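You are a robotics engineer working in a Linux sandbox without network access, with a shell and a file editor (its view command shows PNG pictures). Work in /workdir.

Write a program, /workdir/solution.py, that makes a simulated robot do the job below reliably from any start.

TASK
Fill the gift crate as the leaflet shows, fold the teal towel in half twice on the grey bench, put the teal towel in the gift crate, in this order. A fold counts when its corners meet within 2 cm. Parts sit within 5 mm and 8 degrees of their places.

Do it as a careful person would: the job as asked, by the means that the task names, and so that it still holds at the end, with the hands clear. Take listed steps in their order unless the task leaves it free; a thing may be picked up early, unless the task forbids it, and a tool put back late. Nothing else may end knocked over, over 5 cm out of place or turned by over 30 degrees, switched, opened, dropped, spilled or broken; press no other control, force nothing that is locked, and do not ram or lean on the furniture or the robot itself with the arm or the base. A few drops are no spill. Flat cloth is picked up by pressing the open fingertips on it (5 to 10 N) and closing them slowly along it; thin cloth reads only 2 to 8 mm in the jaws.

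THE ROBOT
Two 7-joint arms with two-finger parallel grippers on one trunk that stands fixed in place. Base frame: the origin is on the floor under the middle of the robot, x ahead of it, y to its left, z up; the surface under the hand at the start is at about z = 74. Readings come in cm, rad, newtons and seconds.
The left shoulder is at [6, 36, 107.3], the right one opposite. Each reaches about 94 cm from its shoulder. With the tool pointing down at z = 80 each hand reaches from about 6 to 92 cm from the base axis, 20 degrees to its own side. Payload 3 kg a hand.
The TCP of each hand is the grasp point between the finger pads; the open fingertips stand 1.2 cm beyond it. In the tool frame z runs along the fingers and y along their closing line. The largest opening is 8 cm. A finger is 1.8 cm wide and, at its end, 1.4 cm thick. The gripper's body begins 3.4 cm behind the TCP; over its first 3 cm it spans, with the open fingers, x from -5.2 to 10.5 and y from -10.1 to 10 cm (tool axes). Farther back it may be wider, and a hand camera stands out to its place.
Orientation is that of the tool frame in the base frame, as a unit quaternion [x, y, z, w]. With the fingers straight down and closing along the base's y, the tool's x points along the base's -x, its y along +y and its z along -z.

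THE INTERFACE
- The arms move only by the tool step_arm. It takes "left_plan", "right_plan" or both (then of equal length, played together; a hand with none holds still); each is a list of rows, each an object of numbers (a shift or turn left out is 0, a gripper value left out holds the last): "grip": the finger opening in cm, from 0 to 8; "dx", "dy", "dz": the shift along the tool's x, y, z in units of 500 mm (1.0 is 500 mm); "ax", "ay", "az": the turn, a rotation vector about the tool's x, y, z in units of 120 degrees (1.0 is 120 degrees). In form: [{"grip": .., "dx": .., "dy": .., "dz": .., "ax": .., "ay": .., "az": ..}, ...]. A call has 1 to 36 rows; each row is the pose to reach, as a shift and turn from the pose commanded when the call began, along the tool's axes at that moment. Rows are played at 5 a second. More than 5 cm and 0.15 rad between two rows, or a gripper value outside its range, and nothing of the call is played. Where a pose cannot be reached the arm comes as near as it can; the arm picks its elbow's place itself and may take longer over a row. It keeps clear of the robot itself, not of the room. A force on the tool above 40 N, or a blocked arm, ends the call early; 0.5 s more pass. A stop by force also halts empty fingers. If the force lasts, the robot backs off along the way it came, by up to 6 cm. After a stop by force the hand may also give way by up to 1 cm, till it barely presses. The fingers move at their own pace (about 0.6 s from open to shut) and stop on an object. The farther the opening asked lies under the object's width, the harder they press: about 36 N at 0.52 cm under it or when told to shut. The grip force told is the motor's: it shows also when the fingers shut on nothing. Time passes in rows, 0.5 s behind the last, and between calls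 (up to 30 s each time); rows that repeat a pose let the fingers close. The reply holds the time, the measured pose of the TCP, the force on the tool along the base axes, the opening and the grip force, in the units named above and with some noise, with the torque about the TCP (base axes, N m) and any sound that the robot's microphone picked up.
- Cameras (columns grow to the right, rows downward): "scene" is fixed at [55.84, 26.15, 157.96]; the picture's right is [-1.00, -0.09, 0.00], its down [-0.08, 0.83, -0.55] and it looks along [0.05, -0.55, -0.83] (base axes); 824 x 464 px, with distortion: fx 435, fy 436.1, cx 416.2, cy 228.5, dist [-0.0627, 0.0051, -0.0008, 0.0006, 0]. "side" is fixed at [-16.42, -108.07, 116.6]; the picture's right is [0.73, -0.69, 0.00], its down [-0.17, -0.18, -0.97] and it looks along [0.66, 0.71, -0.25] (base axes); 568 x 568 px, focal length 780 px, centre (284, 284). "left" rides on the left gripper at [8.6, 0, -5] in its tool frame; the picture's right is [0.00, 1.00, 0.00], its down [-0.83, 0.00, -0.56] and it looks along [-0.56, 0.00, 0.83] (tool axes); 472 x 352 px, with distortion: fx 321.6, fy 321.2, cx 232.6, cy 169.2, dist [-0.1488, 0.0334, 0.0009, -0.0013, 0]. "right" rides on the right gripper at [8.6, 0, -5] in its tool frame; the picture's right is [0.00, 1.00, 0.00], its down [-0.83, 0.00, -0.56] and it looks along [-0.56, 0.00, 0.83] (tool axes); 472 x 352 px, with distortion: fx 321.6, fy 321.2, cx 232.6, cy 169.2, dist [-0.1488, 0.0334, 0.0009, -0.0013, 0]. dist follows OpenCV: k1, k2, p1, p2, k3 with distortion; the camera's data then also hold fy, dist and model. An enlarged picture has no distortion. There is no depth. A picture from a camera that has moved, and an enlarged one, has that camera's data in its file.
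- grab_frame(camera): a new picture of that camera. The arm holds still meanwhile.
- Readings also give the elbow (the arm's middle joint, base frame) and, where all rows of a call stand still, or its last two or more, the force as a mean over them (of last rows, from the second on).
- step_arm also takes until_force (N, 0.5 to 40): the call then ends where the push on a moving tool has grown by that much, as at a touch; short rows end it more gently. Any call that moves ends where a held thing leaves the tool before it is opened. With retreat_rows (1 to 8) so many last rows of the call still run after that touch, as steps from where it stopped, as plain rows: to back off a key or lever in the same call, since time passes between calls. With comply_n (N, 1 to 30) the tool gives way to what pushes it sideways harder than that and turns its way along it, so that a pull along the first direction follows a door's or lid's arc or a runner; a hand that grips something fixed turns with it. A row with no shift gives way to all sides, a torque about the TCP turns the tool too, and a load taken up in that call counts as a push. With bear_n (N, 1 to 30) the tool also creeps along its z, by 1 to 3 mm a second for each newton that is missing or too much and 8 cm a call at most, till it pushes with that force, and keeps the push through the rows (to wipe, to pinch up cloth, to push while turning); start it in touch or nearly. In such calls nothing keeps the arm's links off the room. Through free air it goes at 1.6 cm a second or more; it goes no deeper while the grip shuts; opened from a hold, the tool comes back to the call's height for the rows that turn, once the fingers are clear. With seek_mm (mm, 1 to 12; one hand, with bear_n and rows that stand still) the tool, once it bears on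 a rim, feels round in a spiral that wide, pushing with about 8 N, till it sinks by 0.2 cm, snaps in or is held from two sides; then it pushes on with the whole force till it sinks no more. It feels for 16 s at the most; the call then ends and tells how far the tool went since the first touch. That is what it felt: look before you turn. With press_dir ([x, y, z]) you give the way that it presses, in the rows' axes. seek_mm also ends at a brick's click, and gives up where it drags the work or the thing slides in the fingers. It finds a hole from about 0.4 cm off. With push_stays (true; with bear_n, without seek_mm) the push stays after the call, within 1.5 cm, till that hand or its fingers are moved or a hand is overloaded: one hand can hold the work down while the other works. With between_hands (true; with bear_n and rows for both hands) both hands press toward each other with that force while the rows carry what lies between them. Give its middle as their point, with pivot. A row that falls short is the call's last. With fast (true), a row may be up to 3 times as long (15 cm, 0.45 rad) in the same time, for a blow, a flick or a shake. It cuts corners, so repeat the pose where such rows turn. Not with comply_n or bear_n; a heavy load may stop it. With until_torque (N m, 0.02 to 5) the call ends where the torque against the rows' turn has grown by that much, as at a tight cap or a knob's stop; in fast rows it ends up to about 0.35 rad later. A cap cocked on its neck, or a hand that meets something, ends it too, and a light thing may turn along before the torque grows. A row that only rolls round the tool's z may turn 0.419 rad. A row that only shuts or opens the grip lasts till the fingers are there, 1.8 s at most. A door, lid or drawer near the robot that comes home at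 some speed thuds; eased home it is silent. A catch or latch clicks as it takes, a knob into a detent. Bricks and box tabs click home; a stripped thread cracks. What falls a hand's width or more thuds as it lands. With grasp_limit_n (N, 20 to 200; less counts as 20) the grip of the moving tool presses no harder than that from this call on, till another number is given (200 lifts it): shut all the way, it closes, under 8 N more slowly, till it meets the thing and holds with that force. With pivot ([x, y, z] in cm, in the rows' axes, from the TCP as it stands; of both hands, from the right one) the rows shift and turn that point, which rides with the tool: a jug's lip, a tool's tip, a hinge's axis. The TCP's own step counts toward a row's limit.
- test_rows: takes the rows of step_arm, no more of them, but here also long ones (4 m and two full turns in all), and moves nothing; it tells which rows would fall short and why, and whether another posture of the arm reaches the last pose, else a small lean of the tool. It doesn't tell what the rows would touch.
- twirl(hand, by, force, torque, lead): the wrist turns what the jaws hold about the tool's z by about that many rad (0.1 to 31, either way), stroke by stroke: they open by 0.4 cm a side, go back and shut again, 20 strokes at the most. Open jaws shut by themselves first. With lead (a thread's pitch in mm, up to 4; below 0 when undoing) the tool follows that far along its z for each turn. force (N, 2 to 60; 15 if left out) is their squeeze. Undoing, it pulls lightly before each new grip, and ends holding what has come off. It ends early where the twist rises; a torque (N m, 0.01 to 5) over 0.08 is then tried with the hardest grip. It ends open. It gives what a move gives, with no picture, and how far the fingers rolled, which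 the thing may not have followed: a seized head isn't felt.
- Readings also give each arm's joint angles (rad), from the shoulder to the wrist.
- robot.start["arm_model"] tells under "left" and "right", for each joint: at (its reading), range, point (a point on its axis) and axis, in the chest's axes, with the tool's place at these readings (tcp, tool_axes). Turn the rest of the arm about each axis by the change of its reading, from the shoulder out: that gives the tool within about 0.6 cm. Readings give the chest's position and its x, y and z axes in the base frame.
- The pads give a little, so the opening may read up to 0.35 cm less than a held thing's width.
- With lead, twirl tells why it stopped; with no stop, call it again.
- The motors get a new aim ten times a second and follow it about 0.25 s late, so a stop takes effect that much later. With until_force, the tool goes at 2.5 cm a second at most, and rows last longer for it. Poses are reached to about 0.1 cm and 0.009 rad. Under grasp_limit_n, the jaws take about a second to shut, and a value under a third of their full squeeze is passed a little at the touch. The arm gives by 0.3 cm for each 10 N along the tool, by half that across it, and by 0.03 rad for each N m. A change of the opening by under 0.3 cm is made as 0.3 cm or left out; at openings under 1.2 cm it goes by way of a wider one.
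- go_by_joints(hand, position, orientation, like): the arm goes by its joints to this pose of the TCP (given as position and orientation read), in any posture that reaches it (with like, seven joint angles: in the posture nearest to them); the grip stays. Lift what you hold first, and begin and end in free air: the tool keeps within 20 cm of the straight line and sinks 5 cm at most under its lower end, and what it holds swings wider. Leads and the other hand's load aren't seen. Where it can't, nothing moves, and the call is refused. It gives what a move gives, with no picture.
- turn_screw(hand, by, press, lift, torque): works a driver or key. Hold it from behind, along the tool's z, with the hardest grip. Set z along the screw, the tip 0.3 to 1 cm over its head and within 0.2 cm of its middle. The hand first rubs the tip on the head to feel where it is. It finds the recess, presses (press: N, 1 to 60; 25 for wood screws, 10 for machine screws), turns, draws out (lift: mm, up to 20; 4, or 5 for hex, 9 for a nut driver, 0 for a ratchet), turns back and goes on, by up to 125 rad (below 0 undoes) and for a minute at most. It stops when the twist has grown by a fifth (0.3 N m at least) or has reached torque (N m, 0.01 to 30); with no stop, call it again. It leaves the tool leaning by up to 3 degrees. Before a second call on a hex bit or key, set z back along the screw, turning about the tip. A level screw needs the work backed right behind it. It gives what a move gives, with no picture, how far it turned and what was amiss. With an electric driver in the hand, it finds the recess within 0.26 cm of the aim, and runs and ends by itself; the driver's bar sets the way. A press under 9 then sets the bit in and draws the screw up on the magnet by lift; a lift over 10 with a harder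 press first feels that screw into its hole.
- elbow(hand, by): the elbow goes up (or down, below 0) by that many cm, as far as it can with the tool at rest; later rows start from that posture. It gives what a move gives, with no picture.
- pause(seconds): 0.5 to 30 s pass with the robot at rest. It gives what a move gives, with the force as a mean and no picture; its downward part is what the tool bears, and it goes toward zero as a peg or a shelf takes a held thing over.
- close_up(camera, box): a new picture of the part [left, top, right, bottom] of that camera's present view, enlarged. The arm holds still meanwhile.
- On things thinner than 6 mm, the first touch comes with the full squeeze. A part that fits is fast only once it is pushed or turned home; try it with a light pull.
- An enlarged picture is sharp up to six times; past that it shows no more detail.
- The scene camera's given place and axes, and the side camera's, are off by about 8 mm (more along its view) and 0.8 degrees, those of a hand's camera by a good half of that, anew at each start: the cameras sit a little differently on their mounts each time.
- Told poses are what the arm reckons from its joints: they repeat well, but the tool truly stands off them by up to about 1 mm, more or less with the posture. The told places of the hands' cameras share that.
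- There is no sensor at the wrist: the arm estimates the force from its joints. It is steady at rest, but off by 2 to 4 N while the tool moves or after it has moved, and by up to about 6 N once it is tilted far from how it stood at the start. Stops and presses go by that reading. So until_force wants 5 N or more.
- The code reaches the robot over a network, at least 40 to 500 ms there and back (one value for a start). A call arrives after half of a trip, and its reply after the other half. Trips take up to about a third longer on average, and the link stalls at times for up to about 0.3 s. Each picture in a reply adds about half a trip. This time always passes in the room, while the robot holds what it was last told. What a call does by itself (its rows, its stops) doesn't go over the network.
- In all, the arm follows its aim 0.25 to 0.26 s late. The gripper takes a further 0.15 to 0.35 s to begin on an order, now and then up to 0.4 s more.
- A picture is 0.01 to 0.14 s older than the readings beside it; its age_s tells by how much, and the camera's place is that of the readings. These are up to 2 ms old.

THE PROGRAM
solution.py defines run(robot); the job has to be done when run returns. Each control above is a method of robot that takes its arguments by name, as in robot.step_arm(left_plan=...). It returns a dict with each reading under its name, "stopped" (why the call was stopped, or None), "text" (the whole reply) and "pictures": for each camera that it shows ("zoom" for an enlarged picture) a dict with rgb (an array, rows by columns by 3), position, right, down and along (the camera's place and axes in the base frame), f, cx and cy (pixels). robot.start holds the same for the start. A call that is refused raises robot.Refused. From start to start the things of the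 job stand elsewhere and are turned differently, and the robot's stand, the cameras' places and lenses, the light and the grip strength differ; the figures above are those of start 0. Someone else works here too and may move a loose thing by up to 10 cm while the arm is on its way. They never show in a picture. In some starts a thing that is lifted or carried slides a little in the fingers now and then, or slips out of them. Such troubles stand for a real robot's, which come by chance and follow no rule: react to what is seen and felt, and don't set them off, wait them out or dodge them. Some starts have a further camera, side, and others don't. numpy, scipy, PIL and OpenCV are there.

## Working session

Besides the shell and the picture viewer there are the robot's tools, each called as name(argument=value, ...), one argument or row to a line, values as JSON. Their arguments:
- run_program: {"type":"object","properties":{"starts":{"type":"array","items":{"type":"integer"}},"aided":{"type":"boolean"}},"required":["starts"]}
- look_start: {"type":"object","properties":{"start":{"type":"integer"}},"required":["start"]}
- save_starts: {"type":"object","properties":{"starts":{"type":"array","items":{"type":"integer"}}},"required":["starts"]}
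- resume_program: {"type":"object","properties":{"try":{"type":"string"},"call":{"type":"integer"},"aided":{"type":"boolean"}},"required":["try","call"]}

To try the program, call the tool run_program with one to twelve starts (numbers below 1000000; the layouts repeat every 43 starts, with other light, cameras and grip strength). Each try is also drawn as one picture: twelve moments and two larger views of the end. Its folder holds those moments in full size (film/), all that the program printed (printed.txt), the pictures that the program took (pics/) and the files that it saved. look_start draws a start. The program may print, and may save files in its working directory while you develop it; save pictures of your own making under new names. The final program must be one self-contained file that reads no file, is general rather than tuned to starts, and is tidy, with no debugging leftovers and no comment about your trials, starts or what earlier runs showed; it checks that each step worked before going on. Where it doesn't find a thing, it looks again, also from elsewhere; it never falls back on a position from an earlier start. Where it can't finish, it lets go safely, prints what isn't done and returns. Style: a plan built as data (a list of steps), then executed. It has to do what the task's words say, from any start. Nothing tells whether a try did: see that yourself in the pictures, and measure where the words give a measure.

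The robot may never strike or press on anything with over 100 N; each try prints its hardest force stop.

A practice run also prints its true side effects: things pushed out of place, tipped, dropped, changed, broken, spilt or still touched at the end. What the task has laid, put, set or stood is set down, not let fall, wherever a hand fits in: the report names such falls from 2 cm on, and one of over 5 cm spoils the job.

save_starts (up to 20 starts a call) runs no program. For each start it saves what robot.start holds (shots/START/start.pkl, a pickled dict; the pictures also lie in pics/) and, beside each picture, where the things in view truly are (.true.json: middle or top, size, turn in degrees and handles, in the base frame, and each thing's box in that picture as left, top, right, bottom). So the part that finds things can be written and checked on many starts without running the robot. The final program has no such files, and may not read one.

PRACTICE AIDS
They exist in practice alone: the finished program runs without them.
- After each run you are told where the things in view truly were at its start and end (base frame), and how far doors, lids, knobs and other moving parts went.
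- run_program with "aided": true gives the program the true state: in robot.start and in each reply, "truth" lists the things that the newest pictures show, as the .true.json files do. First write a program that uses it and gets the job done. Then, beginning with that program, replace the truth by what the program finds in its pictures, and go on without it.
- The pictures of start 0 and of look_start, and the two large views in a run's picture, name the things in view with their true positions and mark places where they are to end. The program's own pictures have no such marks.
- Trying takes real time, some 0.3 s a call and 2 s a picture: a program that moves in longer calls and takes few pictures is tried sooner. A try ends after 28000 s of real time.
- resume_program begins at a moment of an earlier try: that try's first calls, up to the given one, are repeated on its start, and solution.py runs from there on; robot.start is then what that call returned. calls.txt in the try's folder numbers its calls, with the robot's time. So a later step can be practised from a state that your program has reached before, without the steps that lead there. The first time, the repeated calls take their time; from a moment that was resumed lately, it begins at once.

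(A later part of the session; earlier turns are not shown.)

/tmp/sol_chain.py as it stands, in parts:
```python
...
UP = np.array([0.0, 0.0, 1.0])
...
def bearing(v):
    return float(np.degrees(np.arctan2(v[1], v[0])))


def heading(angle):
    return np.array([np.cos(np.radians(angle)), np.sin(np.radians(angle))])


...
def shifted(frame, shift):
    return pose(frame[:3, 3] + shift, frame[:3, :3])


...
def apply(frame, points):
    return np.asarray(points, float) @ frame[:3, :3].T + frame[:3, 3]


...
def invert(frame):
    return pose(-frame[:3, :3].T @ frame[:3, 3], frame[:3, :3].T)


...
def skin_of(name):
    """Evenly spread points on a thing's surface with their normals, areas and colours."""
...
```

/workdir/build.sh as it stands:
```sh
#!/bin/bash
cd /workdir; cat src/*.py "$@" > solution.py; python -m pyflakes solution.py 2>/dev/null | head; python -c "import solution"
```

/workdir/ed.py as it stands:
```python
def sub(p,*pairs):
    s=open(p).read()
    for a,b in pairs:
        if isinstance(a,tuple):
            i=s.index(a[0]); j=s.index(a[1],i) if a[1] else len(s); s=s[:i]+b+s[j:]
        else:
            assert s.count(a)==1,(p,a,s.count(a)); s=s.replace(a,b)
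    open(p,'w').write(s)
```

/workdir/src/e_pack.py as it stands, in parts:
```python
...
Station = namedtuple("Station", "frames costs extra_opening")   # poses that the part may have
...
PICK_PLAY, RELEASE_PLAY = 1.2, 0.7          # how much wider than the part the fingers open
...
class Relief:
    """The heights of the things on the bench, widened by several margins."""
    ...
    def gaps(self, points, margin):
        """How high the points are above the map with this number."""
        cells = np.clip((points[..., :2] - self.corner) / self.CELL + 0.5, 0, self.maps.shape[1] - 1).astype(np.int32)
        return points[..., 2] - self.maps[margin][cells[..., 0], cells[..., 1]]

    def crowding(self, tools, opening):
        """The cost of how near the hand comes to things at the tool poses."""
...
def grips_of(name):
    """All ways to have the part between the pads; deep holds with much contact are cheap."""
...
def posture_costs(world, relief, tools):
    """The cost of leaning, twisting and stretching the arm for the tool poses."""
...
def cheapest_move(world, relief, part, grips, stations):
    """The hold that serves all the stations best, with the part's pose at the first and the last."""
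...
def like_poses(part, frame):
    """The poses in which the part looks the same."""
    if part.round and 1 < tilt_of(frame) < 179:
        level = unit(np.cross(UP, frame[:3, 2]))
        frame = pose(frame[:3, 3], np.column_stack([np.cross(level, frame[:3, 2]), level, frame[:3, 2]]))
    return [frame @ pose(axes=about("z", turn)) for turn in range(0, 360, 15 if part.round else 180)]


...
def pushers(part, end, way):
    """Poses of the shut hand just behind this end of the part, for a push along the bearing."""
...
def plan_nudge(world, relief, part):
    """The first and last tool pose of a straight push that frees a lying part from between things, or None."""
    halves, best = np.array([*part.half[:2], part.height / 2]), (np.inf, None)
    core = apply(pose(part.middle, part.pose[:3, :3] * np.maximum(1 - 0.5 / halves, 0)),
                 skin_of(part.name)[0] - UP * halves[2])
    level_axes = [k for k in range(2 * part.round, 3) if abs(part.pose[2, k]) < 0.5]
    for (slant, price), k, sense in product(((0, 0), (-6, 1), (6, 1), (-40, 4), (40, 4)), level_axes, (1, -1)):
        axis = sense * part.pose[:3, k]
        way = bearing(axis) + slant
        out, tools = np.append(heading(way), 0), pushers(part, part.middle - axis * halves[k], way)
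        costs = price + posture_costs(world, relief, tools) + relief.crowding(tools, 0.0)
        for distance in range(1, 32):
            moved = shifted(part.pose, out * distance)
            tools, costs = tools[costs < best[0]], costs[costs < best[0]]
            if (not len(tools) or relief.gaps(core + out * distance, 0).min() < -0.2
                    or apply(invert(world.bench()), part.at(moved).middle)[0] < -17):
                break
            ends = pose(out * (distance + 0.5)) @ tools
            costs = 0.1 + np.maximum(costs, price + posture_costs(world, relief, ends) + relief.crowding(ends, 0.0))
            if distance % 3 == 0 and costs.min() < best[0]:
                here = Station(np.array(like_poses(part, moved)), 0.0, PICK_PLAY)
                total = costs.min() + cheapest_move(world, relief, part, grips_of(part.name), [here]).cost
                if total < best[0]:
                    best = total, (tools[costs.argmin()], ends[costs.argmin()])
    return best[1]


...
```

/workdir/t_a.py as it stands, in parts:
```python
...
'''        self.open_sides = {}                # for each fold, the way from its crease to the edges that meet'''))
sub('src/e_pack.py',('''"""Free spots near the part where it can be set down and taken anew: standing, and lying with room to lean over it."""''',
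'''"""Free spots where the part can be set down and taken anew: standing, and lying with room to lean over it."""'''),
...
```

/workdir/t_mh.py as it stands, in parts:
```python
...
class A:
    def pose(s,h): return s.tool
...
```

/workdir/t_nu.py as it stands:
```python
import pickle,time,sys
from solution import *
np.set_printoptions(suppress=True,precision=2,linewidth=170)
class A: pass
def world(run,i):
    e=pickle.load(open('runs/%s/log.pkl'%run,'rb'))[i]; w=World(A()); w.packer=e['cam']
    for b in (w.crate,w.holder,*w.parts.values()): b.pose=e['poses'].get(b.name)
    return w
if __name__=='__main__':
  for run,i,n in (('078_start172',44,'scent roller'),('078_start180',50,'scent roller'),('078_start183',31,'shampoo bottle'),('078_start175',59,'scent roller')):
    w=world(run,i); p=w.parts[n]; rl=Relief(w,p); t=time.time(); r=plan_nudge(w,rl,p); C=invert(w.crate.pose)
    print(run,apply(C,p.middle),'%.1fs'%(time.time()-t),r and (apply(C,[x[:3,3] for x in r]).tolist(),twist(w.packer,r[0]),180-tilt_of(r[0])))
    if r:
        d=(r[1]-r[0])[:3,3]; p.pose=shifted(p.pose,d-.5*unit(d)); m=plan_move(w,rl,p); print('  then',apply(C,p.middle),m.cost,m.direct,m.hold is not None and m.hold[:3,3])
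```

run_program(
  starts=[172,180,183,175,174,177,186,190],
  aided=true,
)

```text
start 172: the program ran to its end; ended at 396 s after 225 calls; force stops 0; side effects: none; picture: runs/079_start172/film.png
truly, at the start (base frame, cm): gift crate middle [63.9, -24.0, 76.5], turned -94.0 degrees; small shampoo bottle middle [67.9, -47.7, 78.8], turned -90.0 degrees; small body wash bottle middle [73.6, -44.5, 78.8], turned -90.0 degrees; small lotion bottle middle [67.9, -41.3, 78.8], turned -90.0 degrees; hand cream jar middle [51.2, -41.8, 76.6], turned -90.0 degrees; guest soap carton middle [62.2, -44.5, 77.5], turned -90.0 degrees; lip balm middle [56.9, -46.6, 77.7], turned -167.0 degrees; scent roller middle [57.0, -40.3, 78.4], turned -90.0 degrees; nail brush carton middle [58.1, -53.3, 76.6], turned 151.0 degrees; gift card middle [78.9, -44.5, 78.9], turned -90.0 degrees; teal towel middle [64.5, 0.4, 76.1], its own corners [[57.9, -1.8, 77.0], [63.5, 4.5, 74.2], [56.6, 4.3, 74.3], [73.5, -10.3, 74.3]], 25% lying open; grey bench top [83.5, -38.5, 74.0], turned -90.0 degrees; gift crate top [57.4, -23.5, 74.6], turned -94.0 degrees; toiletries holder middle [64.1, -44.5, 75.7], turned -90.0 degrees
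truly, at the end (base frame, cm): gift crate middle [63.9, -24.0, 76.5], turned -94.0 degrees; small shampoo bottle middle [77.0, -16.9, 79.4], turned 11.0 degrees; small body wash bottle middle [76.6, -21.8, 79.4], turned -139.0 degrees; small lotion bottle middle [76.3, -26.5, 79.4], turned -28.0 degrees; hand cream jar middle [75.8, -32.3, 77.2], turned -66.0 degrees; guest soap carton middle [70.9, -17.5, 78.1], turned 86.0 degrees; lip balm middle [70.4, -22.8, 78.3], turned 125.0 degrees; scent roller middle [70.2, -26.4, 79.0], turned -128.0 degrees; nail brush carton middle [69.9, -31.6, 77.6], turned -94.0 degrees; gift card middle [80.4, -25.2, 81.3], turned -95.0 degrees; teal towel middle [64.5, 0.4, 76.1], its own corners [[57.9, -1.8, 77.0], [63.5, 4.5, 74.2], [56.6, 4.3, 74.3], [73.5, -10.3, 74.3]], 25% lying open; gift crate top [57.4, -23.5, 74.6], turned -94.0 degrees; toiletries holder middle [64.1, -44.5, 75.7], turned -90.0 degrees
All steps were carried out.

start 180: the program ran to its end; ended at 438 s after 224 calls; force stops 0; side effects: none; picture: runs/079_start180/film.png
truly, at the start (base frame, cm): gift crate middle [73.6, -18.8, 76.5], turned -92.0 degrees; small shampoo bottle middle [77.9, -42.7, 78.8], turned -90.0 degrees; small body wash bottle middle [83.6, -39.5, 78.8], turned -90.0 degrees; small lotion bottle middle [77.9, -36.3, 78.8], turned -90.0 degrees; hand cream jar middle [61.2, -36.8, 76.6], turned -90.0 degrees; guest soap carton middle [72.2, -39.5, 77.5], turned -90.0 degrees; lip balm middle [59.3, -48.2, 77.3], turned 131.0 degrees; scent roller middle [67.0, -35.3, 78.4], turned -90.0 degrees; nail brush carton middle [67.0, -42.0, 77.0], turned -90.0 degrees; gift card middle [88.9, -39.5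, 78.9], turned -90.0 degrees; teal towel middle [72.9, 10.3, 76.2], its own corners [[68.0, 4.9, 76.0], [70.1, 13.2, 74.2], [64.9, 10.4, 74.3], [85.8, 5.0, 74.3]], 23% lying open; grey bench top [93.5, -33.5, 74.0], turned -90.0 degrees; gift crate top [67.1, -18.6, 74.6], turned -92.0 degrees; toiletries holder middle [74.1, -39.5, 75.7], turned -90.0 degrees
truly, at the end (base frame, cm): gift crate middle [73.6, -19.1, 76.5], turned -92.0 degrees; small shampoo bottle middle [86.3, -11.4, 79.4], turned -52.0 degrees; small body wash bottle middle [86.2, -16.3, 79.4], turned -38.0 degrees; small lotion bottle middle [86.1, -21.2, 79.4], turned -23.0 degrees; hand cream jar middle [85.9, -26.9, 77.2], turned -82.0 degrees; guest soap carton middle [80.4, -12.4, 78.1], turned 88.0 degrees; lip balm middle [80.2, -17.6, 78.3], turned -107.0 degrees; scent roller middle [80.0, -21.2, 79.0], turned -36.0 degrees; nail brush carton middle [79.8, -26.4, 77.6], turned -91.0 degrees; gift card middle [90.2, -19.6, 81.3], turned -92.0 degrees; teal towel middle [72.9, 10.3, 76.2], its own corners [[68.0, 4.9, 76.0], [70.1, 13.2, 74.2], [64.9, 10.4, 74.3], [85.8, 5.0, 74.3]], 23% lying open; grey bench top [93.5, -33.5, 74.0], turned -90.0 degrees; gift crate top [67.1, -18.8, 74.6], turned -92.0 degrees
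All steps were carried out.

start 183: the program ran to its end; ended at 436 s after 241 calls; force stops 0; side effects: none; picture: runs/079_start183/film.png
truly, at the start (base frame, cm): gift crate middle [60.1, -19.5, 76.5], turned -90.0 degrees; small shampoo bottle middle [62.9, -42.7, 78.8], turned -90.0 degrees; small body wash bottle middle [68.6, -39.5, 78.8], turned -90.0 degrees; small lotion bottle middle [62.9, -36.3, 78.8], turned -90.0 degrees; hand cream jar middle [40.1, -37.6, 76.2], turned -62.0 degrees; guest soap carton middle [57.2, -39.5, 77.5], turned -90.0 degrees; lip balm middle [52.0, -41.2, 77.7], turned 98.0 degrees; scent roller middle [52.0, -35.3, 78.4], turned -90.0 degrees; nail brush carton middle [46.3, -47.9, 76.6], turned -13.0 degrees; gift card middle [73.9, -39.5, 78.9], turned -90.0 degrees; teal towel middle [59.9, 5.2, 76.1], its own corners [[54.9, -0.2, 75.9], [56.9, 8.3, 74.2], [52.3, 4.7, 74.3], [72.3, -1.6, 74.4]], 24% lying open; grey bench top [78.5, -33.5, 74.0], turned -90.0 degrees; gift crate top [53.6, -19.5, 74.6], turned -90.0 degrees; toiletries holder middle [59.1, -39.5, 75.7], turned -90.0 degrees
truly, at the end (base frame, cm): gift crate middle [60.1, -19.5, 76.5], turned -90.0 degrees; small shampoo bottle middle [72.6, -11.5, 79.4], turned 10.0 degrees; small body wash bottle middle [72.5, -16.2, 79.4], turned 96.0 degrees; small lotion bottle middle [72.5, -21.2, 79.4], turned -34.0 degrees; hand cream jar middle [72.6, -27.0, 77.2], turned -49.0 degrees; guest soap carton middle [66.6, -12.5, 78.1], turned 90.0 degrees; lip balm middle [66.6, -17.8, 78.3], turned 66.0 degrees; scent roller middle [66.6, -21.5, 79.0], turned -38.0 degrees; nail brush carton middle [66.6, -26.7, 77.6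], turned 90.0 degrees; gift card middle [76.6, -19.5, 81.3], turned -90.0 degrees; teal towel middle [59.9, 5.2, 76.1], its own corners [[54.9, -0.2, 75.9], [56.9, 8.3, 74.2], [52.3, 4.7, 74.3], [72.3, -1.6, 74.4]], 24% lying open; grey bench top [78.5, -33.5, 74.0], turned -90.0 degrees; gift crate top [53.6, -19.4, 74.6], turned -90.0 degrees; toiletries holder middle [59.1, -39.5, 75.7], turned -90.0 degrees
All steps were carried out.

start 175: the program ran to its end; ended at 495 s after 254 calls; force stops 0; side effects: none; picture: runs/079_start175/film.png
truly, at the start (base frame, cm): gift crate middle [60.0, -24.7, 76.5], turned -87.0 degrees; small shampoo bottle middle [62.9, -47.7, 78.8], turned -90.0 degrees; small body wash bottle middle [68.6, -44.5, 78.8], turned -90.0 degrees; small lotion bottle middle [62.9, -41.3, 78.8], turned -90.0 degrees; hand cream jar middle [46.2, -41.8, 76.6], turned -90.0 degrees; guest soap carton middle [57.2, -44.5, 77.5], turned -90.0 degrees; lip balm middle [51.3, -52.9, 77.3], turned 103.0 degrees; scent roller middle [52.0, -40.3, 78.4], turned -90.0 degrees; nail brush carton middle [52.0, -47.0, 77.0], turned -90.0 degrees; gift card middle [73.9, -44.5, 78.9], turned -90.0 degrees; teal towel middle [53.1, 9.6, 76.1], its own corners [[46.1, 5.9, 75.2], [50.8, 12.8, 74.2], [46.1, 13.9, 74.3], [65.5, 2.2, 74.3]], 24% lying open; grey bench top [78.5, -38.5, 74.0], turned -90.0 degrees; gift crate top [53.5, -25.0, 74.6], turned -87.0 degrees; toiletries holder middle [59.1, -44.5, 75.7], turned -90.0 degrees
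truly, at the end (base frame, cm): gift crate middle [59.9, -24.5, 76.5], turned -87.0 degrees; small shampoo bottle middle [72.1, -15.8, 79.4], turned 17.0 degrees; small body wash bottle middle [72.2, -20.6, 79.4], turned 100.0 degrees; small lotion bottle middle [72.5, -25.6, 79.4], turned -28.0 degrees; hand cream jar middle [72.8, -31.2, 77.2], turned -53.0 degrees; guest soap carton middle [66.0, -17.2, 78.1], turned 93.0 degrees; lip balm middle [66.4, -22.5, 78.3], turned 141.0 degrees; scent roller middle [66.4, -26.0, 79.0], turned -60.0 degrees; nail brush carton middle [66.7, -31.2, 77.6], turned -87.0 degrees; gift card middle [76.5, -23.6, 81.3], turned -87.0 degrees; teal towel middle [53.1, 9.6, 76.1], its own corners [[46.1, 5.9, 75.2], [50.8, 12.8, 74.2], [46.1, 13.9, 74.3], [65.5, 2.2, 74.3]], 24% lying open; grey bench top [78.5, -38.5, 74.0], turned -90.0 degrees; gift crate top [53.4, -24.8, 74.6], turned -87.0 degrees; toiletries holder middle [59.1, -44.5, 75.7], turned -90.0 degrees
All steps were carried out.

start 174: the program ran to its end; ended at 503 s after 156 calls; force stops 0; side effects: none; picture: runs/079_start174/film.png
truly, at the start (base frame, cm): gift crate middle [58.1, -19.9, 76.5], turned -91.0 degrees; small shampoo bottle middle [62.9, -42.7, 78.8], turned -90.0 degrees; small body wash bottle middle [68.6, -39.5, 78.8], turned -90.0 degrees; small lotion bottle middle [62.9, -36.3, 78.8], turned -90.0 degrees; hand cream jar middle [46.2, -36.8, 76.6], turned -90.0 degrees; guest soap carton middle [57.2, -39.5, 77.5], turned -90.0 degrees; lip balm middle [41.8, -46.5, 77.3], turned 54.0 degrees; scent roller middle [52.0, -35.3, 78.4], turned -90.0 degrees; nail brush carton middle [52.0, -42.0,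 77.0], turned -90.0 degrees; gift card middle [73.9, -39.5, 78.9], turned -90.0 degrees; teal towel middle [61.8, 7.8, 76.2], its own corners [[57.5, 2.0, 75.7], [58.7, 10.1, 74.2], [54.0, 7.7, 74.3], [75.6, 3.9, 74.4]], 24% lying open; grey bench top [78.5, -33.5, 74.0], turned -90.0 degrees; gift crate top [51.6, -19.7, 74.6], turned -91.0 degrees; toiletries holder middle [59.0, -39.5, 75.7], turned -90.0 degrees
truly, at the end (base frame, cm): gift crate middle [58.1, -19.9, 76.5], turned -91.0 degrees; small shampoo bottle middle [62.9, -42.7, 78.8], turned -90.0 degrees; small body wash bottle middle [68.6, -39.5, 78.8], turned -90.0 degrees; small lotion bottle middle [55.3, -28.1, 76.2], turned -90.0 degrees; hand cream jar middle [70.4, -27.6, 77.2], turned -83.0 degrees; guest soap carton middle [57.2, -39.5, 77.5], turned -90.0 degrees; lip balm middle [41.8, -46.5, 77.3], turned 54.0 degrees; scent roller middle [52.0, -35.3, 78.4], turned -90.0 degrees; nail brush carton middle [52.0, -42.0, 77.0], turned -90.0 degrees; gift card middle [74.6, -20.3, 81.3], turned -92.0 degrees; teal towel middle [61.8, 7.8, 76.2], its own corners [[57.5, 2.0, 75.7], [58.7, 10.1, 74.2], [54.0, 7.7, 74.3], [75.6, 3.9, 74.4]], 24% lying open; grey bench top [78.5, -33.5, 74.0], turned -90.0 degrees; gift crate top [51.6, -19.7, 74.6], turned -91.0 degrees; toiletries holder middle [59.1, -39.5, 75.7], turned -90.0 degrees
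Trouble: the lotion bottle cannot be brought into its place.
Not done: put the lotion bottle in its place; put the body wash bottle in its place; put the shampoo bottle in its place; put the nail brush carton in its place; put the lip balm in its place; put the scent roller in its place; put the soap carton in its place; check the filled crate

start 177: the program ran to its end; ended at 450 s after 261 calls; force stops 0; side effects: none; picture: runs/079_start177/film.png
truly, at the start (base frame, cm): gift crate middle [70.1, -20.6, 76.5], turned -91.0 degrees; small shampoo bottle middle [72.8, -43.4, 78.8], turned -91.0 degrees; small body wash bottle middle [78.5, -40.2, 78.8], turned -91.0 degrees; small lotion bottle middle [72.9, -37.0, 78.8], turned -91.0 degrees; hand cream jar middle [56.2, -37.3, 76.6], turned -91.0 degrees; guest soap carton middle [67.1, -40.1, 77.5], turned -91.0 degrees; lip balm middle [56.1, -44.0, 77.7], turned -91.0 degrees; scent roller middle [62.0, -35.8, 78.4], turned -91.0 degrees; nail brush carton middle [61.9, -42.5, 77.0], turned -91.0 degrees; gift card middle [83.8, -40.3, 78.9], turned -91.0 degrees; teal towel middle [67.3, 7.5, 76.1], its own corners [[61.4, 3.4, 76.0], [64.8, 10.5, 74.2], [59.9, 9.2, 74.5], [79.4, -0.2, 74.4]], 23% lying open; grey bench top [88.5, -33.5, 74.0], turned -90.0 degrees; gift crate top [63.6, -20.5, 74.6], turned -91.0 degrees; toiletries holder middle [69.0, -40.1, 75.7], turned -91.0 degrees
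truly, at the end (base frame, cm): gift crate middle [70.1, -20.6, 76.5], turned -91.0 degrees; small shampoo bottle middle [82.8, -12.7, 79.4], turned -123.0 degrees; small body wash bottle middle [82.7, -17.6, 79.4], turned -124.0 degrees; small lotion bottle middle [82.7, -22.4, 79.4], turned -133.0 degrees; hand cream jar middle [82.6, -28.2, 77.2], turned -67.0 degrees; guest soap carton middle [76.7, -13.7, 78.1], turned 89.0 degrees; lip balm middle [76.7, -18.9, 78.3], turned -79.0 degrees; scent roller middle [76.5, -22.7, 79.0], turned 6.0 degrees; nail brush carton middle [76.5, -27.9, 77.6], turned -91.0 degrees; gift card middle [86.7, -20.9, 81.3], turned -91.0 degrees; teal towel middle [67.3, 7.5, 76.1], its own corners [[61.4, 3.4, 76.0], [64.8, 10.5, 74.2], [59.9, 9.2, 74.5], [79.4, -0.2, 74.4]], 23% lying open; grey bench top [88.5, -33.5, 74.0], turned -90.0 degrees; gift crate top [63.6, -20.5, 74.6], turned -91.0 degrees
All steps were carried out.

start 186: the program ran to its end; ended at 488 s after 264 calls; force stops 0; side effects: none; picture: runs/079_start186/film.png
truly, at the start (base frame, cm): gift crate middle [55.7, -24.9, 76.5], turned -89.0 degrees; small shampoo bottle middle [57.9, -47.7, 78.8], turned -90.0 degrees; small body wash bottle middle [63.6, -44.5, 78.8], turned -90.0 degrees; small lotion bottle middle [57.9, -41.3, 78.8], turned -90.0 degrees; hand cream jar middle [41.2, -41.8, 76.6], turned -90.0 degrees; guest soap carton middle [52.2, -44.5, 77.5], turned -90.0 degrees; lip balm middle [51.5, -51.4, 77.3], turned 20.0 degrees; scent roller middle [47.0, -40.3, 78.4], turned -90.0 degrees; nail brush carton middle [45.1, -52.5, 76.6], turned 14.0 degrees; gift card middle [68.9, -44.5, 78.9],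 turned -90.0 degrees; teal towel middle [53.1, 4.5, 76.2], its own corners [[48.6, -1.0, 76.1], [50.1, 7.2, 74.2], [47.0, 2.6, 74.4], [66.6, -0.5, 74.3]], 24% lying open; grey bench top [73.5, -38.5, 74.0], turned -90.0 degrees; gift crate top [49.2, -25.0, 74.6], turned -89.0 degrees; toiletries holder middle [54.1, -44.5, 75.7], turned -90.0 degrees
truly, at the end (base frame, cm): gift crate middle [55.9, -24.8, 76.5], turned -89.0 degrees; small shampoo bottle middle [68.3, -16.5, 79.4], turned 21.0 degrees; small body wash bottle middle [68.4, -21.5, 79.4], turned 105.0 degrees; small lotion bottle middle [68.3, -26.3, 79.4], turned -47.0 degrees; hand cream jar middle [68.5, -31.9, 77.2], turned -9.0 degrees; guest soap carton middle [62.2, -17.8, 78.1], turned 91.0 degrees; lip balm middle [62.3, -23.0, 78.3], turned 85.0 degrees; scent roller middle [62.3, -26.6, 79.0], turned -23.0 degrees; nail brush carton middle [62.5, -31.9, 77.6], turned 91.0 degrees; gift card middle [72.5, -24.4, 81.3], turned -89.0 degrees; teal towel middle [53.1, 4.5, 76.2], its own corners [[48.6, -1.0, 76.1], [50.1, 7.2, 74.2], [47.0, 2.6, 74.4], [66.6, -0.5, 74.3]], 24% lying open; grey bench top [73.5, -38.5, 74.0], turned -90.0 degrees; gift crate top [49.4, -25.0, 74.6], turned -89.0 degrees; toiletries holder middle [54.1, -44.5, 75.7], turned -90.0 degrees
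All steps were carried out.

start 190: the program ran to its end; ended at 428 s after 235 calls; force stops 0; side effects: none; picture: runs/079_start190/film.png
truly, at the start (base frame, cm): gift crate middle [59.3, -19.9, 76.5], turned -88.0 degrees; small shampoo bottle middle [62.9, -42.7, 78.8], turned -90.0 degrees; small body wash bottle middle [68.6, -39.5, 78.8], turned -90.0 degrees; small lotion bottle middle [75.8, -47.5, 78.4], turned -56.0 degrees; hand cream jar middle [46.2, -36.8, 76.6], turned -90.0 degrees; guest soap carton middle [57.2, -39.5, 77.5], turned -90.0 degrees; lip balm middle [44.0, -51.4, 77.3], turned 8.0 degrees; scent roller middle [52.0, -35.3, 78.4], turned -90.0 degrees; nail brush carton middle [52.0, -42.0, 77.0], turned -90.0 degrees; gift card middle [73.9, -39.5, 78.9], turned -90.0 degrees; teal towel middle [62.4, 16.8, 76.4], its own corners [[56.6, 12.6, 75.8], [60.6, 19.7, 74.3], [55.7, 22.8, 76.8], [74.5, 9.0, 74.5]], 23% lying open; grey bench top [78.5, -33.5, 74.0], turned -90.0 degrees; gift crate top [52.8, -20.2, 74.6], turned -88.0 degrees; toiletries holder middle [59.0, -39.5, 75.7], turned -90.0 degrees; gift set leaflet middle [95.5, -33.9, 87.3], turned -108.0 degrees
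truly, at the end (base frame, cm): gift crate middle [59.2, -20.0, 76.5], turned -88.0 degrees; small shampoo bottle middle [71.4, -11.5, 79.4], turned -50.0 degrees; small body wash bottle middle [71.6, -16.4, 79.4], turned -150.0 degrees; small lotion bottle middle [71.8, -21.3, 79.4], turned -67.0 degrees; hand cream jar middle [72.0, -26.9, 77.2], turned -72.0 degrees; guest soap carton middle [65.5, -12.8, 78.1], turned 92.0 degrees; lip balm middle [65.7, -18.0, 78.3], turned 44.0 degrees; scent roller middle [65.8, -21.7, 79.0], turned -30.0 degrees; nail brush carton middle [66.0, -26.9, 77.6], turned -88.0 degrees; gift card middle [75.8, -19.4, 81.3], turned -88.0 degrees; teal towel middle [62.4, 16.8, 76.4], its own corners [[56.6, 12.6, 75.8], [60.6, 19.7, 74.3], [55.7, 22.8, 76.8], [74.5, 9.0, 74.5]], 23% lying open; grey bench top [78.5, -33.5, 74.0], turned -90.0 degrees; gift crate top [52.7, -20.2, 74.6], turned -88.0 degrees; toiletries holder middle [59.1, -39.5, 75.7], turned -90.0 degrees
All steps were carried out.
```

```bash
cd /workdir; for s in 172 180 183 175 174 177 186 190; do echo == $s; grep -e NUDGE -e DROP -e LOCATED -e STOP -e 'not picked' -e SEEK runs/079_start$s/trace.txt | grep -v "left the" | cut -c1-135 | head -14; done
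```

```text
== 172
93|186   DROP at 12 of 19
103|205   LOCATED nail brus crate xy [ 10.87 -16.94   4.2 ] axis [ 0. -0.  1.] err [0.01 0.13 0.  ] tilt 0/0  LOG 28
124|244   DROP at 5 of 14
134|260   LOCATED lip balm crate xy [ -0.74 -13.06   3.3 ] axis [ 0. -0.  1.] err [-0.04  0.08  0.  ] tilt 0/0  LOG 35
153|297   DROP at 1 of 15
166|317   LOCATED scent rol crate xy [ -6.4  -14.52   3.62] axis [-0.19  0.78  0.59] err [0.01 0.04 0.02] tilt 54/54  LOG 42
== 180
90|190   DROP at 1 of 11
102|211   LOCATED nail brus crate xy [ -4.66 -21.79   4.2 ] axis [0. 0. 1.] err [-0.    0.12  0.  ] tilt 0/0  LOG 28
113|256   SEEK 
119|268   STOP ['bring'] stopped in row 3 (right hand): it sank and bears again, or is held from two sides; the commanded pose is now t
119|268   SEEK stopped in row 3 (right hand): it sank and bears again, or is held from two side
128|285   DROP at 8 of 23
138|303   LOCATED lip balm crate xy [-10.55 -12.6    3.3 ] axis [0. 0. 1.] err [-0.05  0.13  0.  ] tilt 0/0  LOG 36
157|344   DROP at 1 of 15
167|360   LOCATED scent rol crate xy [ -5.71 -13.58   4.  ] axis [0. 0. 1.] err [-0.04  0.15  0.  ] tilt 0/0  LOG 43
== 183
65|132   DROP at 11 of 17
75|148   LOCATED body wash crate xy [10.42  2.72  4.56] axis [ 0.94  0.35 -0.  ] err [ 0.09  0.   -0.04] tilt 90/90  LOG 22
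114|229   DROP at 3 of 24
124|246   LOCATED shampoo b crate xy [  1.51 -17.7    6.  ] axis [ 0. -0.  1.] err [-0.    0.02  0.  ] tilt 0/0  LOG 32
143|289   DROP at 7 of 22
153|306   LOCATED nail brus crate xy [  0.43 -28.3    2.6 ] axis [ 0. -0.  1.] err [ 0.01 -0.07  0.  ] tilt 0/0  LOG 39
== 175
65|138   DROP at 11 of 17
75|156   LOCATED body wash crate xy [10.75  2.37  4.42] axis [0.91 0.42 0.  ] err [ 0.06  0.03 -0.18] tilt 90/90  LOG 22
150|330   DROP at 6 of 16
160|348   LOCATED scent rol crate xy [-4.05 -7.1   4.65] axis [ 0.15 -0.08 -0.99] err [ 0.55 -0.29  0.05] tilt 170/0  LOG 41
196|431   DROP at 13 of 27
206|450   LOCATED soap cart crate xy [-3.06 -4.07  3.61] axis [-0.02  0.05  1.  ] err [ 0.09 -0.12 -0.09] tilt 3/0  LOG 51
== 174
52|94   DROP at 5 of 13
68|126   LOCATED lotion bo crate xy [-2.52 -8.31  2.16] axis [-1.   -0.02 -0.  ] err [-0.01 -0.07 -0.04] tilt 90/90  LOG 22
68|126   NUDGE lotion bo None
75|160   LOCATED lotion bo crate xy [-2.52 -8.32  2.12] axis [-1.   -0.02 -0.  ] err [-0.01 -0.06 -0.08] tilt 90/90  LOG 25
75|160   NUDGE lotion bo None
83|194   LOCATED lotion bo crate xy [-2.54 -8.32  2.19] axis [-1.   -0.02 -0.  ] err [-0.06 -0.06 -0.01] tilt 90/90  LOG 28
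83|194   NUDGE lotion bo None
90|228   LOCATED lotion bo crate xy [-2.53 -8.32  2.16] axis [-1.   -0.02  0.  ] err [-0.02 -0.09 -0.04] tilt 90/90  LOG 31
90|228   NUDGE lotion bo None
97|256   LOCATED lotion bo crate xy [-2.51 -8.33  2.15] axis [-1.   -0.03  0.  ] err [-0.02 -0.08 -0.05] tilt 90/90  LOG 34
97|256   NUDGE lotion bo None
105|286   LOCATED lotion bo crate xy [-2.53 -8.31  2.13] axis [-1.   -0.02  0.  ] err [-0.04 -0.06 -0.07] tilt 90/90  LOG 37
105|286   NUDGE lotion bo None
112|316   LOCATED lotion bo crate xy [-2.54 -8.31  2.16] axis [-1.   -0.02  0.  ] err [-0.05 -0.09 -0.04] tilt 90/90  LOG 40
== 177
51|95   DROP at 2 of 14
61|110   LOCATED lotion bo crate xy [  4.79 -12.55   5.9 ] axis [-0.    0.29  0.96] err [ 0.09 -0.04  0.1 ] tilt 17/17  LOG 19
80|150   DROP at 11 of 17
90|166   LOCATED body wash crate xy [ 9.36 -3.58  5.36] axis [ 0.84 -0.44  0.33] err [ 0.13 -0.07 -0.04] tilt 71/72  LOG 26
109|202   LOCATED body wash crate xy [ -8.03 -35.58   1.52] axis [ 0.49 -0.87 -0.  ] err [ 0.09 -0.12 -0.08] tilt 90/90  LOG 31
169|326   DROP at 10 of 16
179|343   LOCATED scent rol crate xy [ 1.95 -3.4   4.88] axis [-0.33 -0.05  0.94] err [1.25 0.05 0.28] tilt 19/0  LOG 47
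212|401   LOCATED soap cart crate xy [ -3.19 -16.82   4.7 ] axis [0. 0. 1.] err [ 0.13 -0.1  -0.  ] tilt 0/0  LOG 55
== 186
39|75   DROP at 1 of 15
51|93   LOCATED hand crea crate xy [-15.45 -17.17   3.5 ] axis [-0.68 -0.13  0.72] err [ 0.05 -0.06  0.1 ] tilt 44/45  LOG 16
65|132   LOCATED hand crea crate xy [-14.04 -15.76   3.28] axis [0.76 0.54 0.36] err [ 0.01 -0.1   0.08] tilt 69/68  LOG 20
92|209   STOP ['bring'] stopped in row 3 (right hand): it sank and bears again, or is held from two sides; the commanded pose is now t
92|209   SEEK stopped in row 3 (right hand): it sank and bears again, or is held from two side
120|259   DROP at 7 of 17
130|274   LOCATED body wash crate xy [ 0.74 -7.58  5.  ] axis [0. 0. 1.] err [ 0.07 -0.07 -0.  ] tilt 0/0  LOG 34
204|428   DROP at 11 of 27
214|444   LOCATED soap cart crate xy [-4.59 -6.2   3.7 ] axis [0. 0. 1.] err [ 0.04 -0.09 -0.  ] tilt 0/0  LOG 53
== 190
64|128   DROP at 10 of 17
74|143   LOCATED body wash crate xy [  4.53 -15.04   6.  ] axis [0. 0. 1.] err [-0.02 -0.03  0.  ] tilt 0/0  LOG 22
95|188   DROP at 16 of 24
105|208   LOCATED shampoo b crate xy [9.57 1.23 5.2 ] axis [ 0.97 -0.11  0.24] err [ 0.07 -0.03 -0.  ] tilt 76/75  LOG 29
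140|285   DROP at 7 of 11
150|301   LOCATED nail brus crate xy [  4.13 -10.96   7.6 ] axis [-0.01  0.01  1.  ] err [ 0.05 -0.09  0.  ] tilt 1/0  LOG 39
```

```bash
cd /workdir && python - <<'E'
from ed import sub
sub('src/e_pack.py',('if distance % 3 == 0 and costs.min() < best[0]:','if (distance < 3 or distance % 3 == 0) and costs.min() < best[0]:'))
E
./build.sh; cat > t_nu3.py <<'E'
from t_nu import *
w=world('079_start174',22); p=w.parts['lotion bottle']; rl=Relief(w,p); C=invert(w.crate.pose)
part=p; relief=rl; world=w
halves=np.array([*part.half[:2], part.height / 2])
core = apply(pose(part.middle, part.pose[:3, :3] * np.maximum(1 - 0.5 / halves, 0)), skin_of(part.name)[0] - UP * halves[2])
for slant, sense in product((0,-6,6,-20,20,-40,40), (1, -1)):
    axis = sense * part.pose[:3, 2]
    way = bearing(axis) + slant
    out, tools = np.append(heading(way), 0), pushers(part, part.middle - axis * halves[2], way)
    a=posture_costs(world, relief, tools); b=relief.crowding(tools, 0.0)
    print(slant,sense,np.isfinite(a).sum(),np.isfinite(b).sum(),(a+b).min(),[round(float(relief.gaps(core+out*d,0).min()),1) for d in (0,1,2,3,4,8,12,16)])
t=time.time(); r=plan_nudge(w,rl,p); print(time.time()-t, r and apply(C,[x[:3,3] for x in r]))
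for dy in (0.5,1,1.5,2,2.5):
    here = Station(np.array(like_poses(part, shifted(part.pose,w.crate.pose[:3,1]*dy))), 0.0, PICK_PLAY)
    m=cheapest_move(world, relief, part, grips_of(part.name), [here]); print(dy,m.cost,m.width)
E
OMP_NUM_THREADS=1 python t_nu3.py
```

```text
0 1 240 0 inf [0.5, 0.5, 0.5, 0.5, 0.5, 0.5, -3.9, -3.9]
0 -1 210 90 0.2740431908709735 [0.5, 0.5, 0.5, -2.5, -2.5, -2.5, -4.3, -4.3]
-6 1 240 0 inf [0.5, 0.5, 0.5, 0.5, 0.5, 0.5, -3.9, -3.9]
-6 -1 210 97 0.23158511281809924 [0.5, 0.5, 0.5, -2.5, -2.5, -2.5, -4.3, -4.3]
6 1 240 0 inf [0.5, 0.5, 0.5, 0.5, 0.5, -3.1, -3.9, -3.9]
6 -1 210 50 0.3979065057938021 [0.5, 0.5, 0.5, -2.5, -2.5, -2.5, -4.3, -4.3]
-20 1 177 0 inf [0.5, 0.5, 0.5, 0.5, 0.5, 0.5, -3.5, -3.9]
-20 -1 140 110 0.14582893795450336 [0.5, 0.5, 0.5, -3.1, -3.6, -3.9, -3.5, -2.3]
20 1 237 0 inf [0.5, 0.5, 0.5, -3.1, -3.6, -3.9, 1.1, -0.5]
20 -1 210 14 0.8053715446084186 [0.5, 0.5, 0.5, -2.5, -2.5, -2.5, -1.9, -3.9]
-40 1 160 0 inf [0.5, 0.5, 0.5, 0.5, 0.5, 0.5, 0.5, -3.9]
-40 -1 142 135 0.05922342045797994 [0.5, 0.5, -3.6, -3.9, -3.9, -0.2, -0.5, -8.1]
40 1 170 0 inf [0.5, 0.5, -3.6, -3.9, -3.9, -6.5, -0.5, -0.5]
40 -1 150 0 inf [0.5, 0.5, 0.5, -2.2, -2.5, -2.5, -2.5, -1.9]
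26.88219690322876 None
0.5 inf None
1 inf None
1.5 6.983985599357353 2.2
2 3.4769543123476385 3.2
2.5 3.477590460355777 3.2
```

```bash
cd /workdir && grep -n -B12 -A6 "bear_n" src/g_nip.py src/h_towel.py src/i_fold.py | cut -d- -f2- | cut -c1-140 | head -90
```

```text
168-        if hand not in nips:
169-            world.park(hand)
170-    return not world.arms.play(world.arms.paths(approach(nips), SWEEP))
171-
172-
173-def come_down(arms, starts, clearance):
174-    """Lowers the open fingertips onto the cloth, which may lie so much higher than at the poses."""
175-    for lift, options in ((clearance + 2, {}), (clearance, dict(shift=0.7))):
176-        above = {hand: [shifted(start, UP * lift)] for hand, start in starts.items()}
177-        if arms.play(arms.paths(above, SWEEP, **options), until_force=12):
178-            break
179-    rows = round(4 + 3 * clearance)
src/g_nip.py:180:    arms.play({hand: [(start, SWEEP)] * rows for hand, start in starts.items()}, starts, bear_n=PRESS)
181-
182-
183-def pinch(arms, nips, layers, clearance=0.3):
184-    """Presses the fingertips on the cloth and closes them; where one catches on the bench, once more with less dip."""
185-    for ease in (0.0, 0.15):
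186-        paths = {hand: nip.scoop(layers, ease) for hand, nip in nips.items()}
187-        starts = {hand: path[0][0] for hand, path in paths.items()}
188-        come_down(arms, starts, clearance)
1:] * 3 for hand, path in paths.items()}, starts, bear_n=PRESS):
190-            return holding(arms, nips) and min(arms.width(hand) for hand in nips) > THINNEST_HOLD[layers]
191-    return False
192-
193-
194-def holding(arms, hands):
195-    return all(0.12 < arms.width(hand) < 3 for hand in hands)
-
176-        yield Option(cost, {hand: [Stop(lifted(place - heading(out + turn) * SWEEP / 2, 0.6), out + turn, PUSH)
177-                                   for place, turn in course]}, motion)
178-
179-
180-def shove(world, option):
181-    """Returns how far the hand has turned the towel."""
182-    arms, ((hand, nips),), turned = world.arms, option.strokes.items(), 0.0
183-    if hover(world, {hand: nips[0]}):
184-        come_down(arms, {hand: nips[0].pose(SWEEP)}, 2.0)
185-        for nip in nips[1:]:
186-            start = arms.pose(hand)
187-            path = arms.paths({hand: [at_height(nip.pose(SWEEP), start[2, 3])]}, shift=1.5)[hand]
src/h_towel.py:188:            stopped = arms.play({hand: [(start, None)] * 4 + path}, bear_n=7)
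189-            turned += wrap(bearing(arms.pose(hand)[:2, 1]) - bearing(start[:2, 1]))
190-            if stopped:
191-                break
192-        world.towel_spot = arms.pose(hand)[:2, 3]
193-        arms.move(hand, shifted(arms.pose(hand), UP * HOVER))
194-    return turned
```

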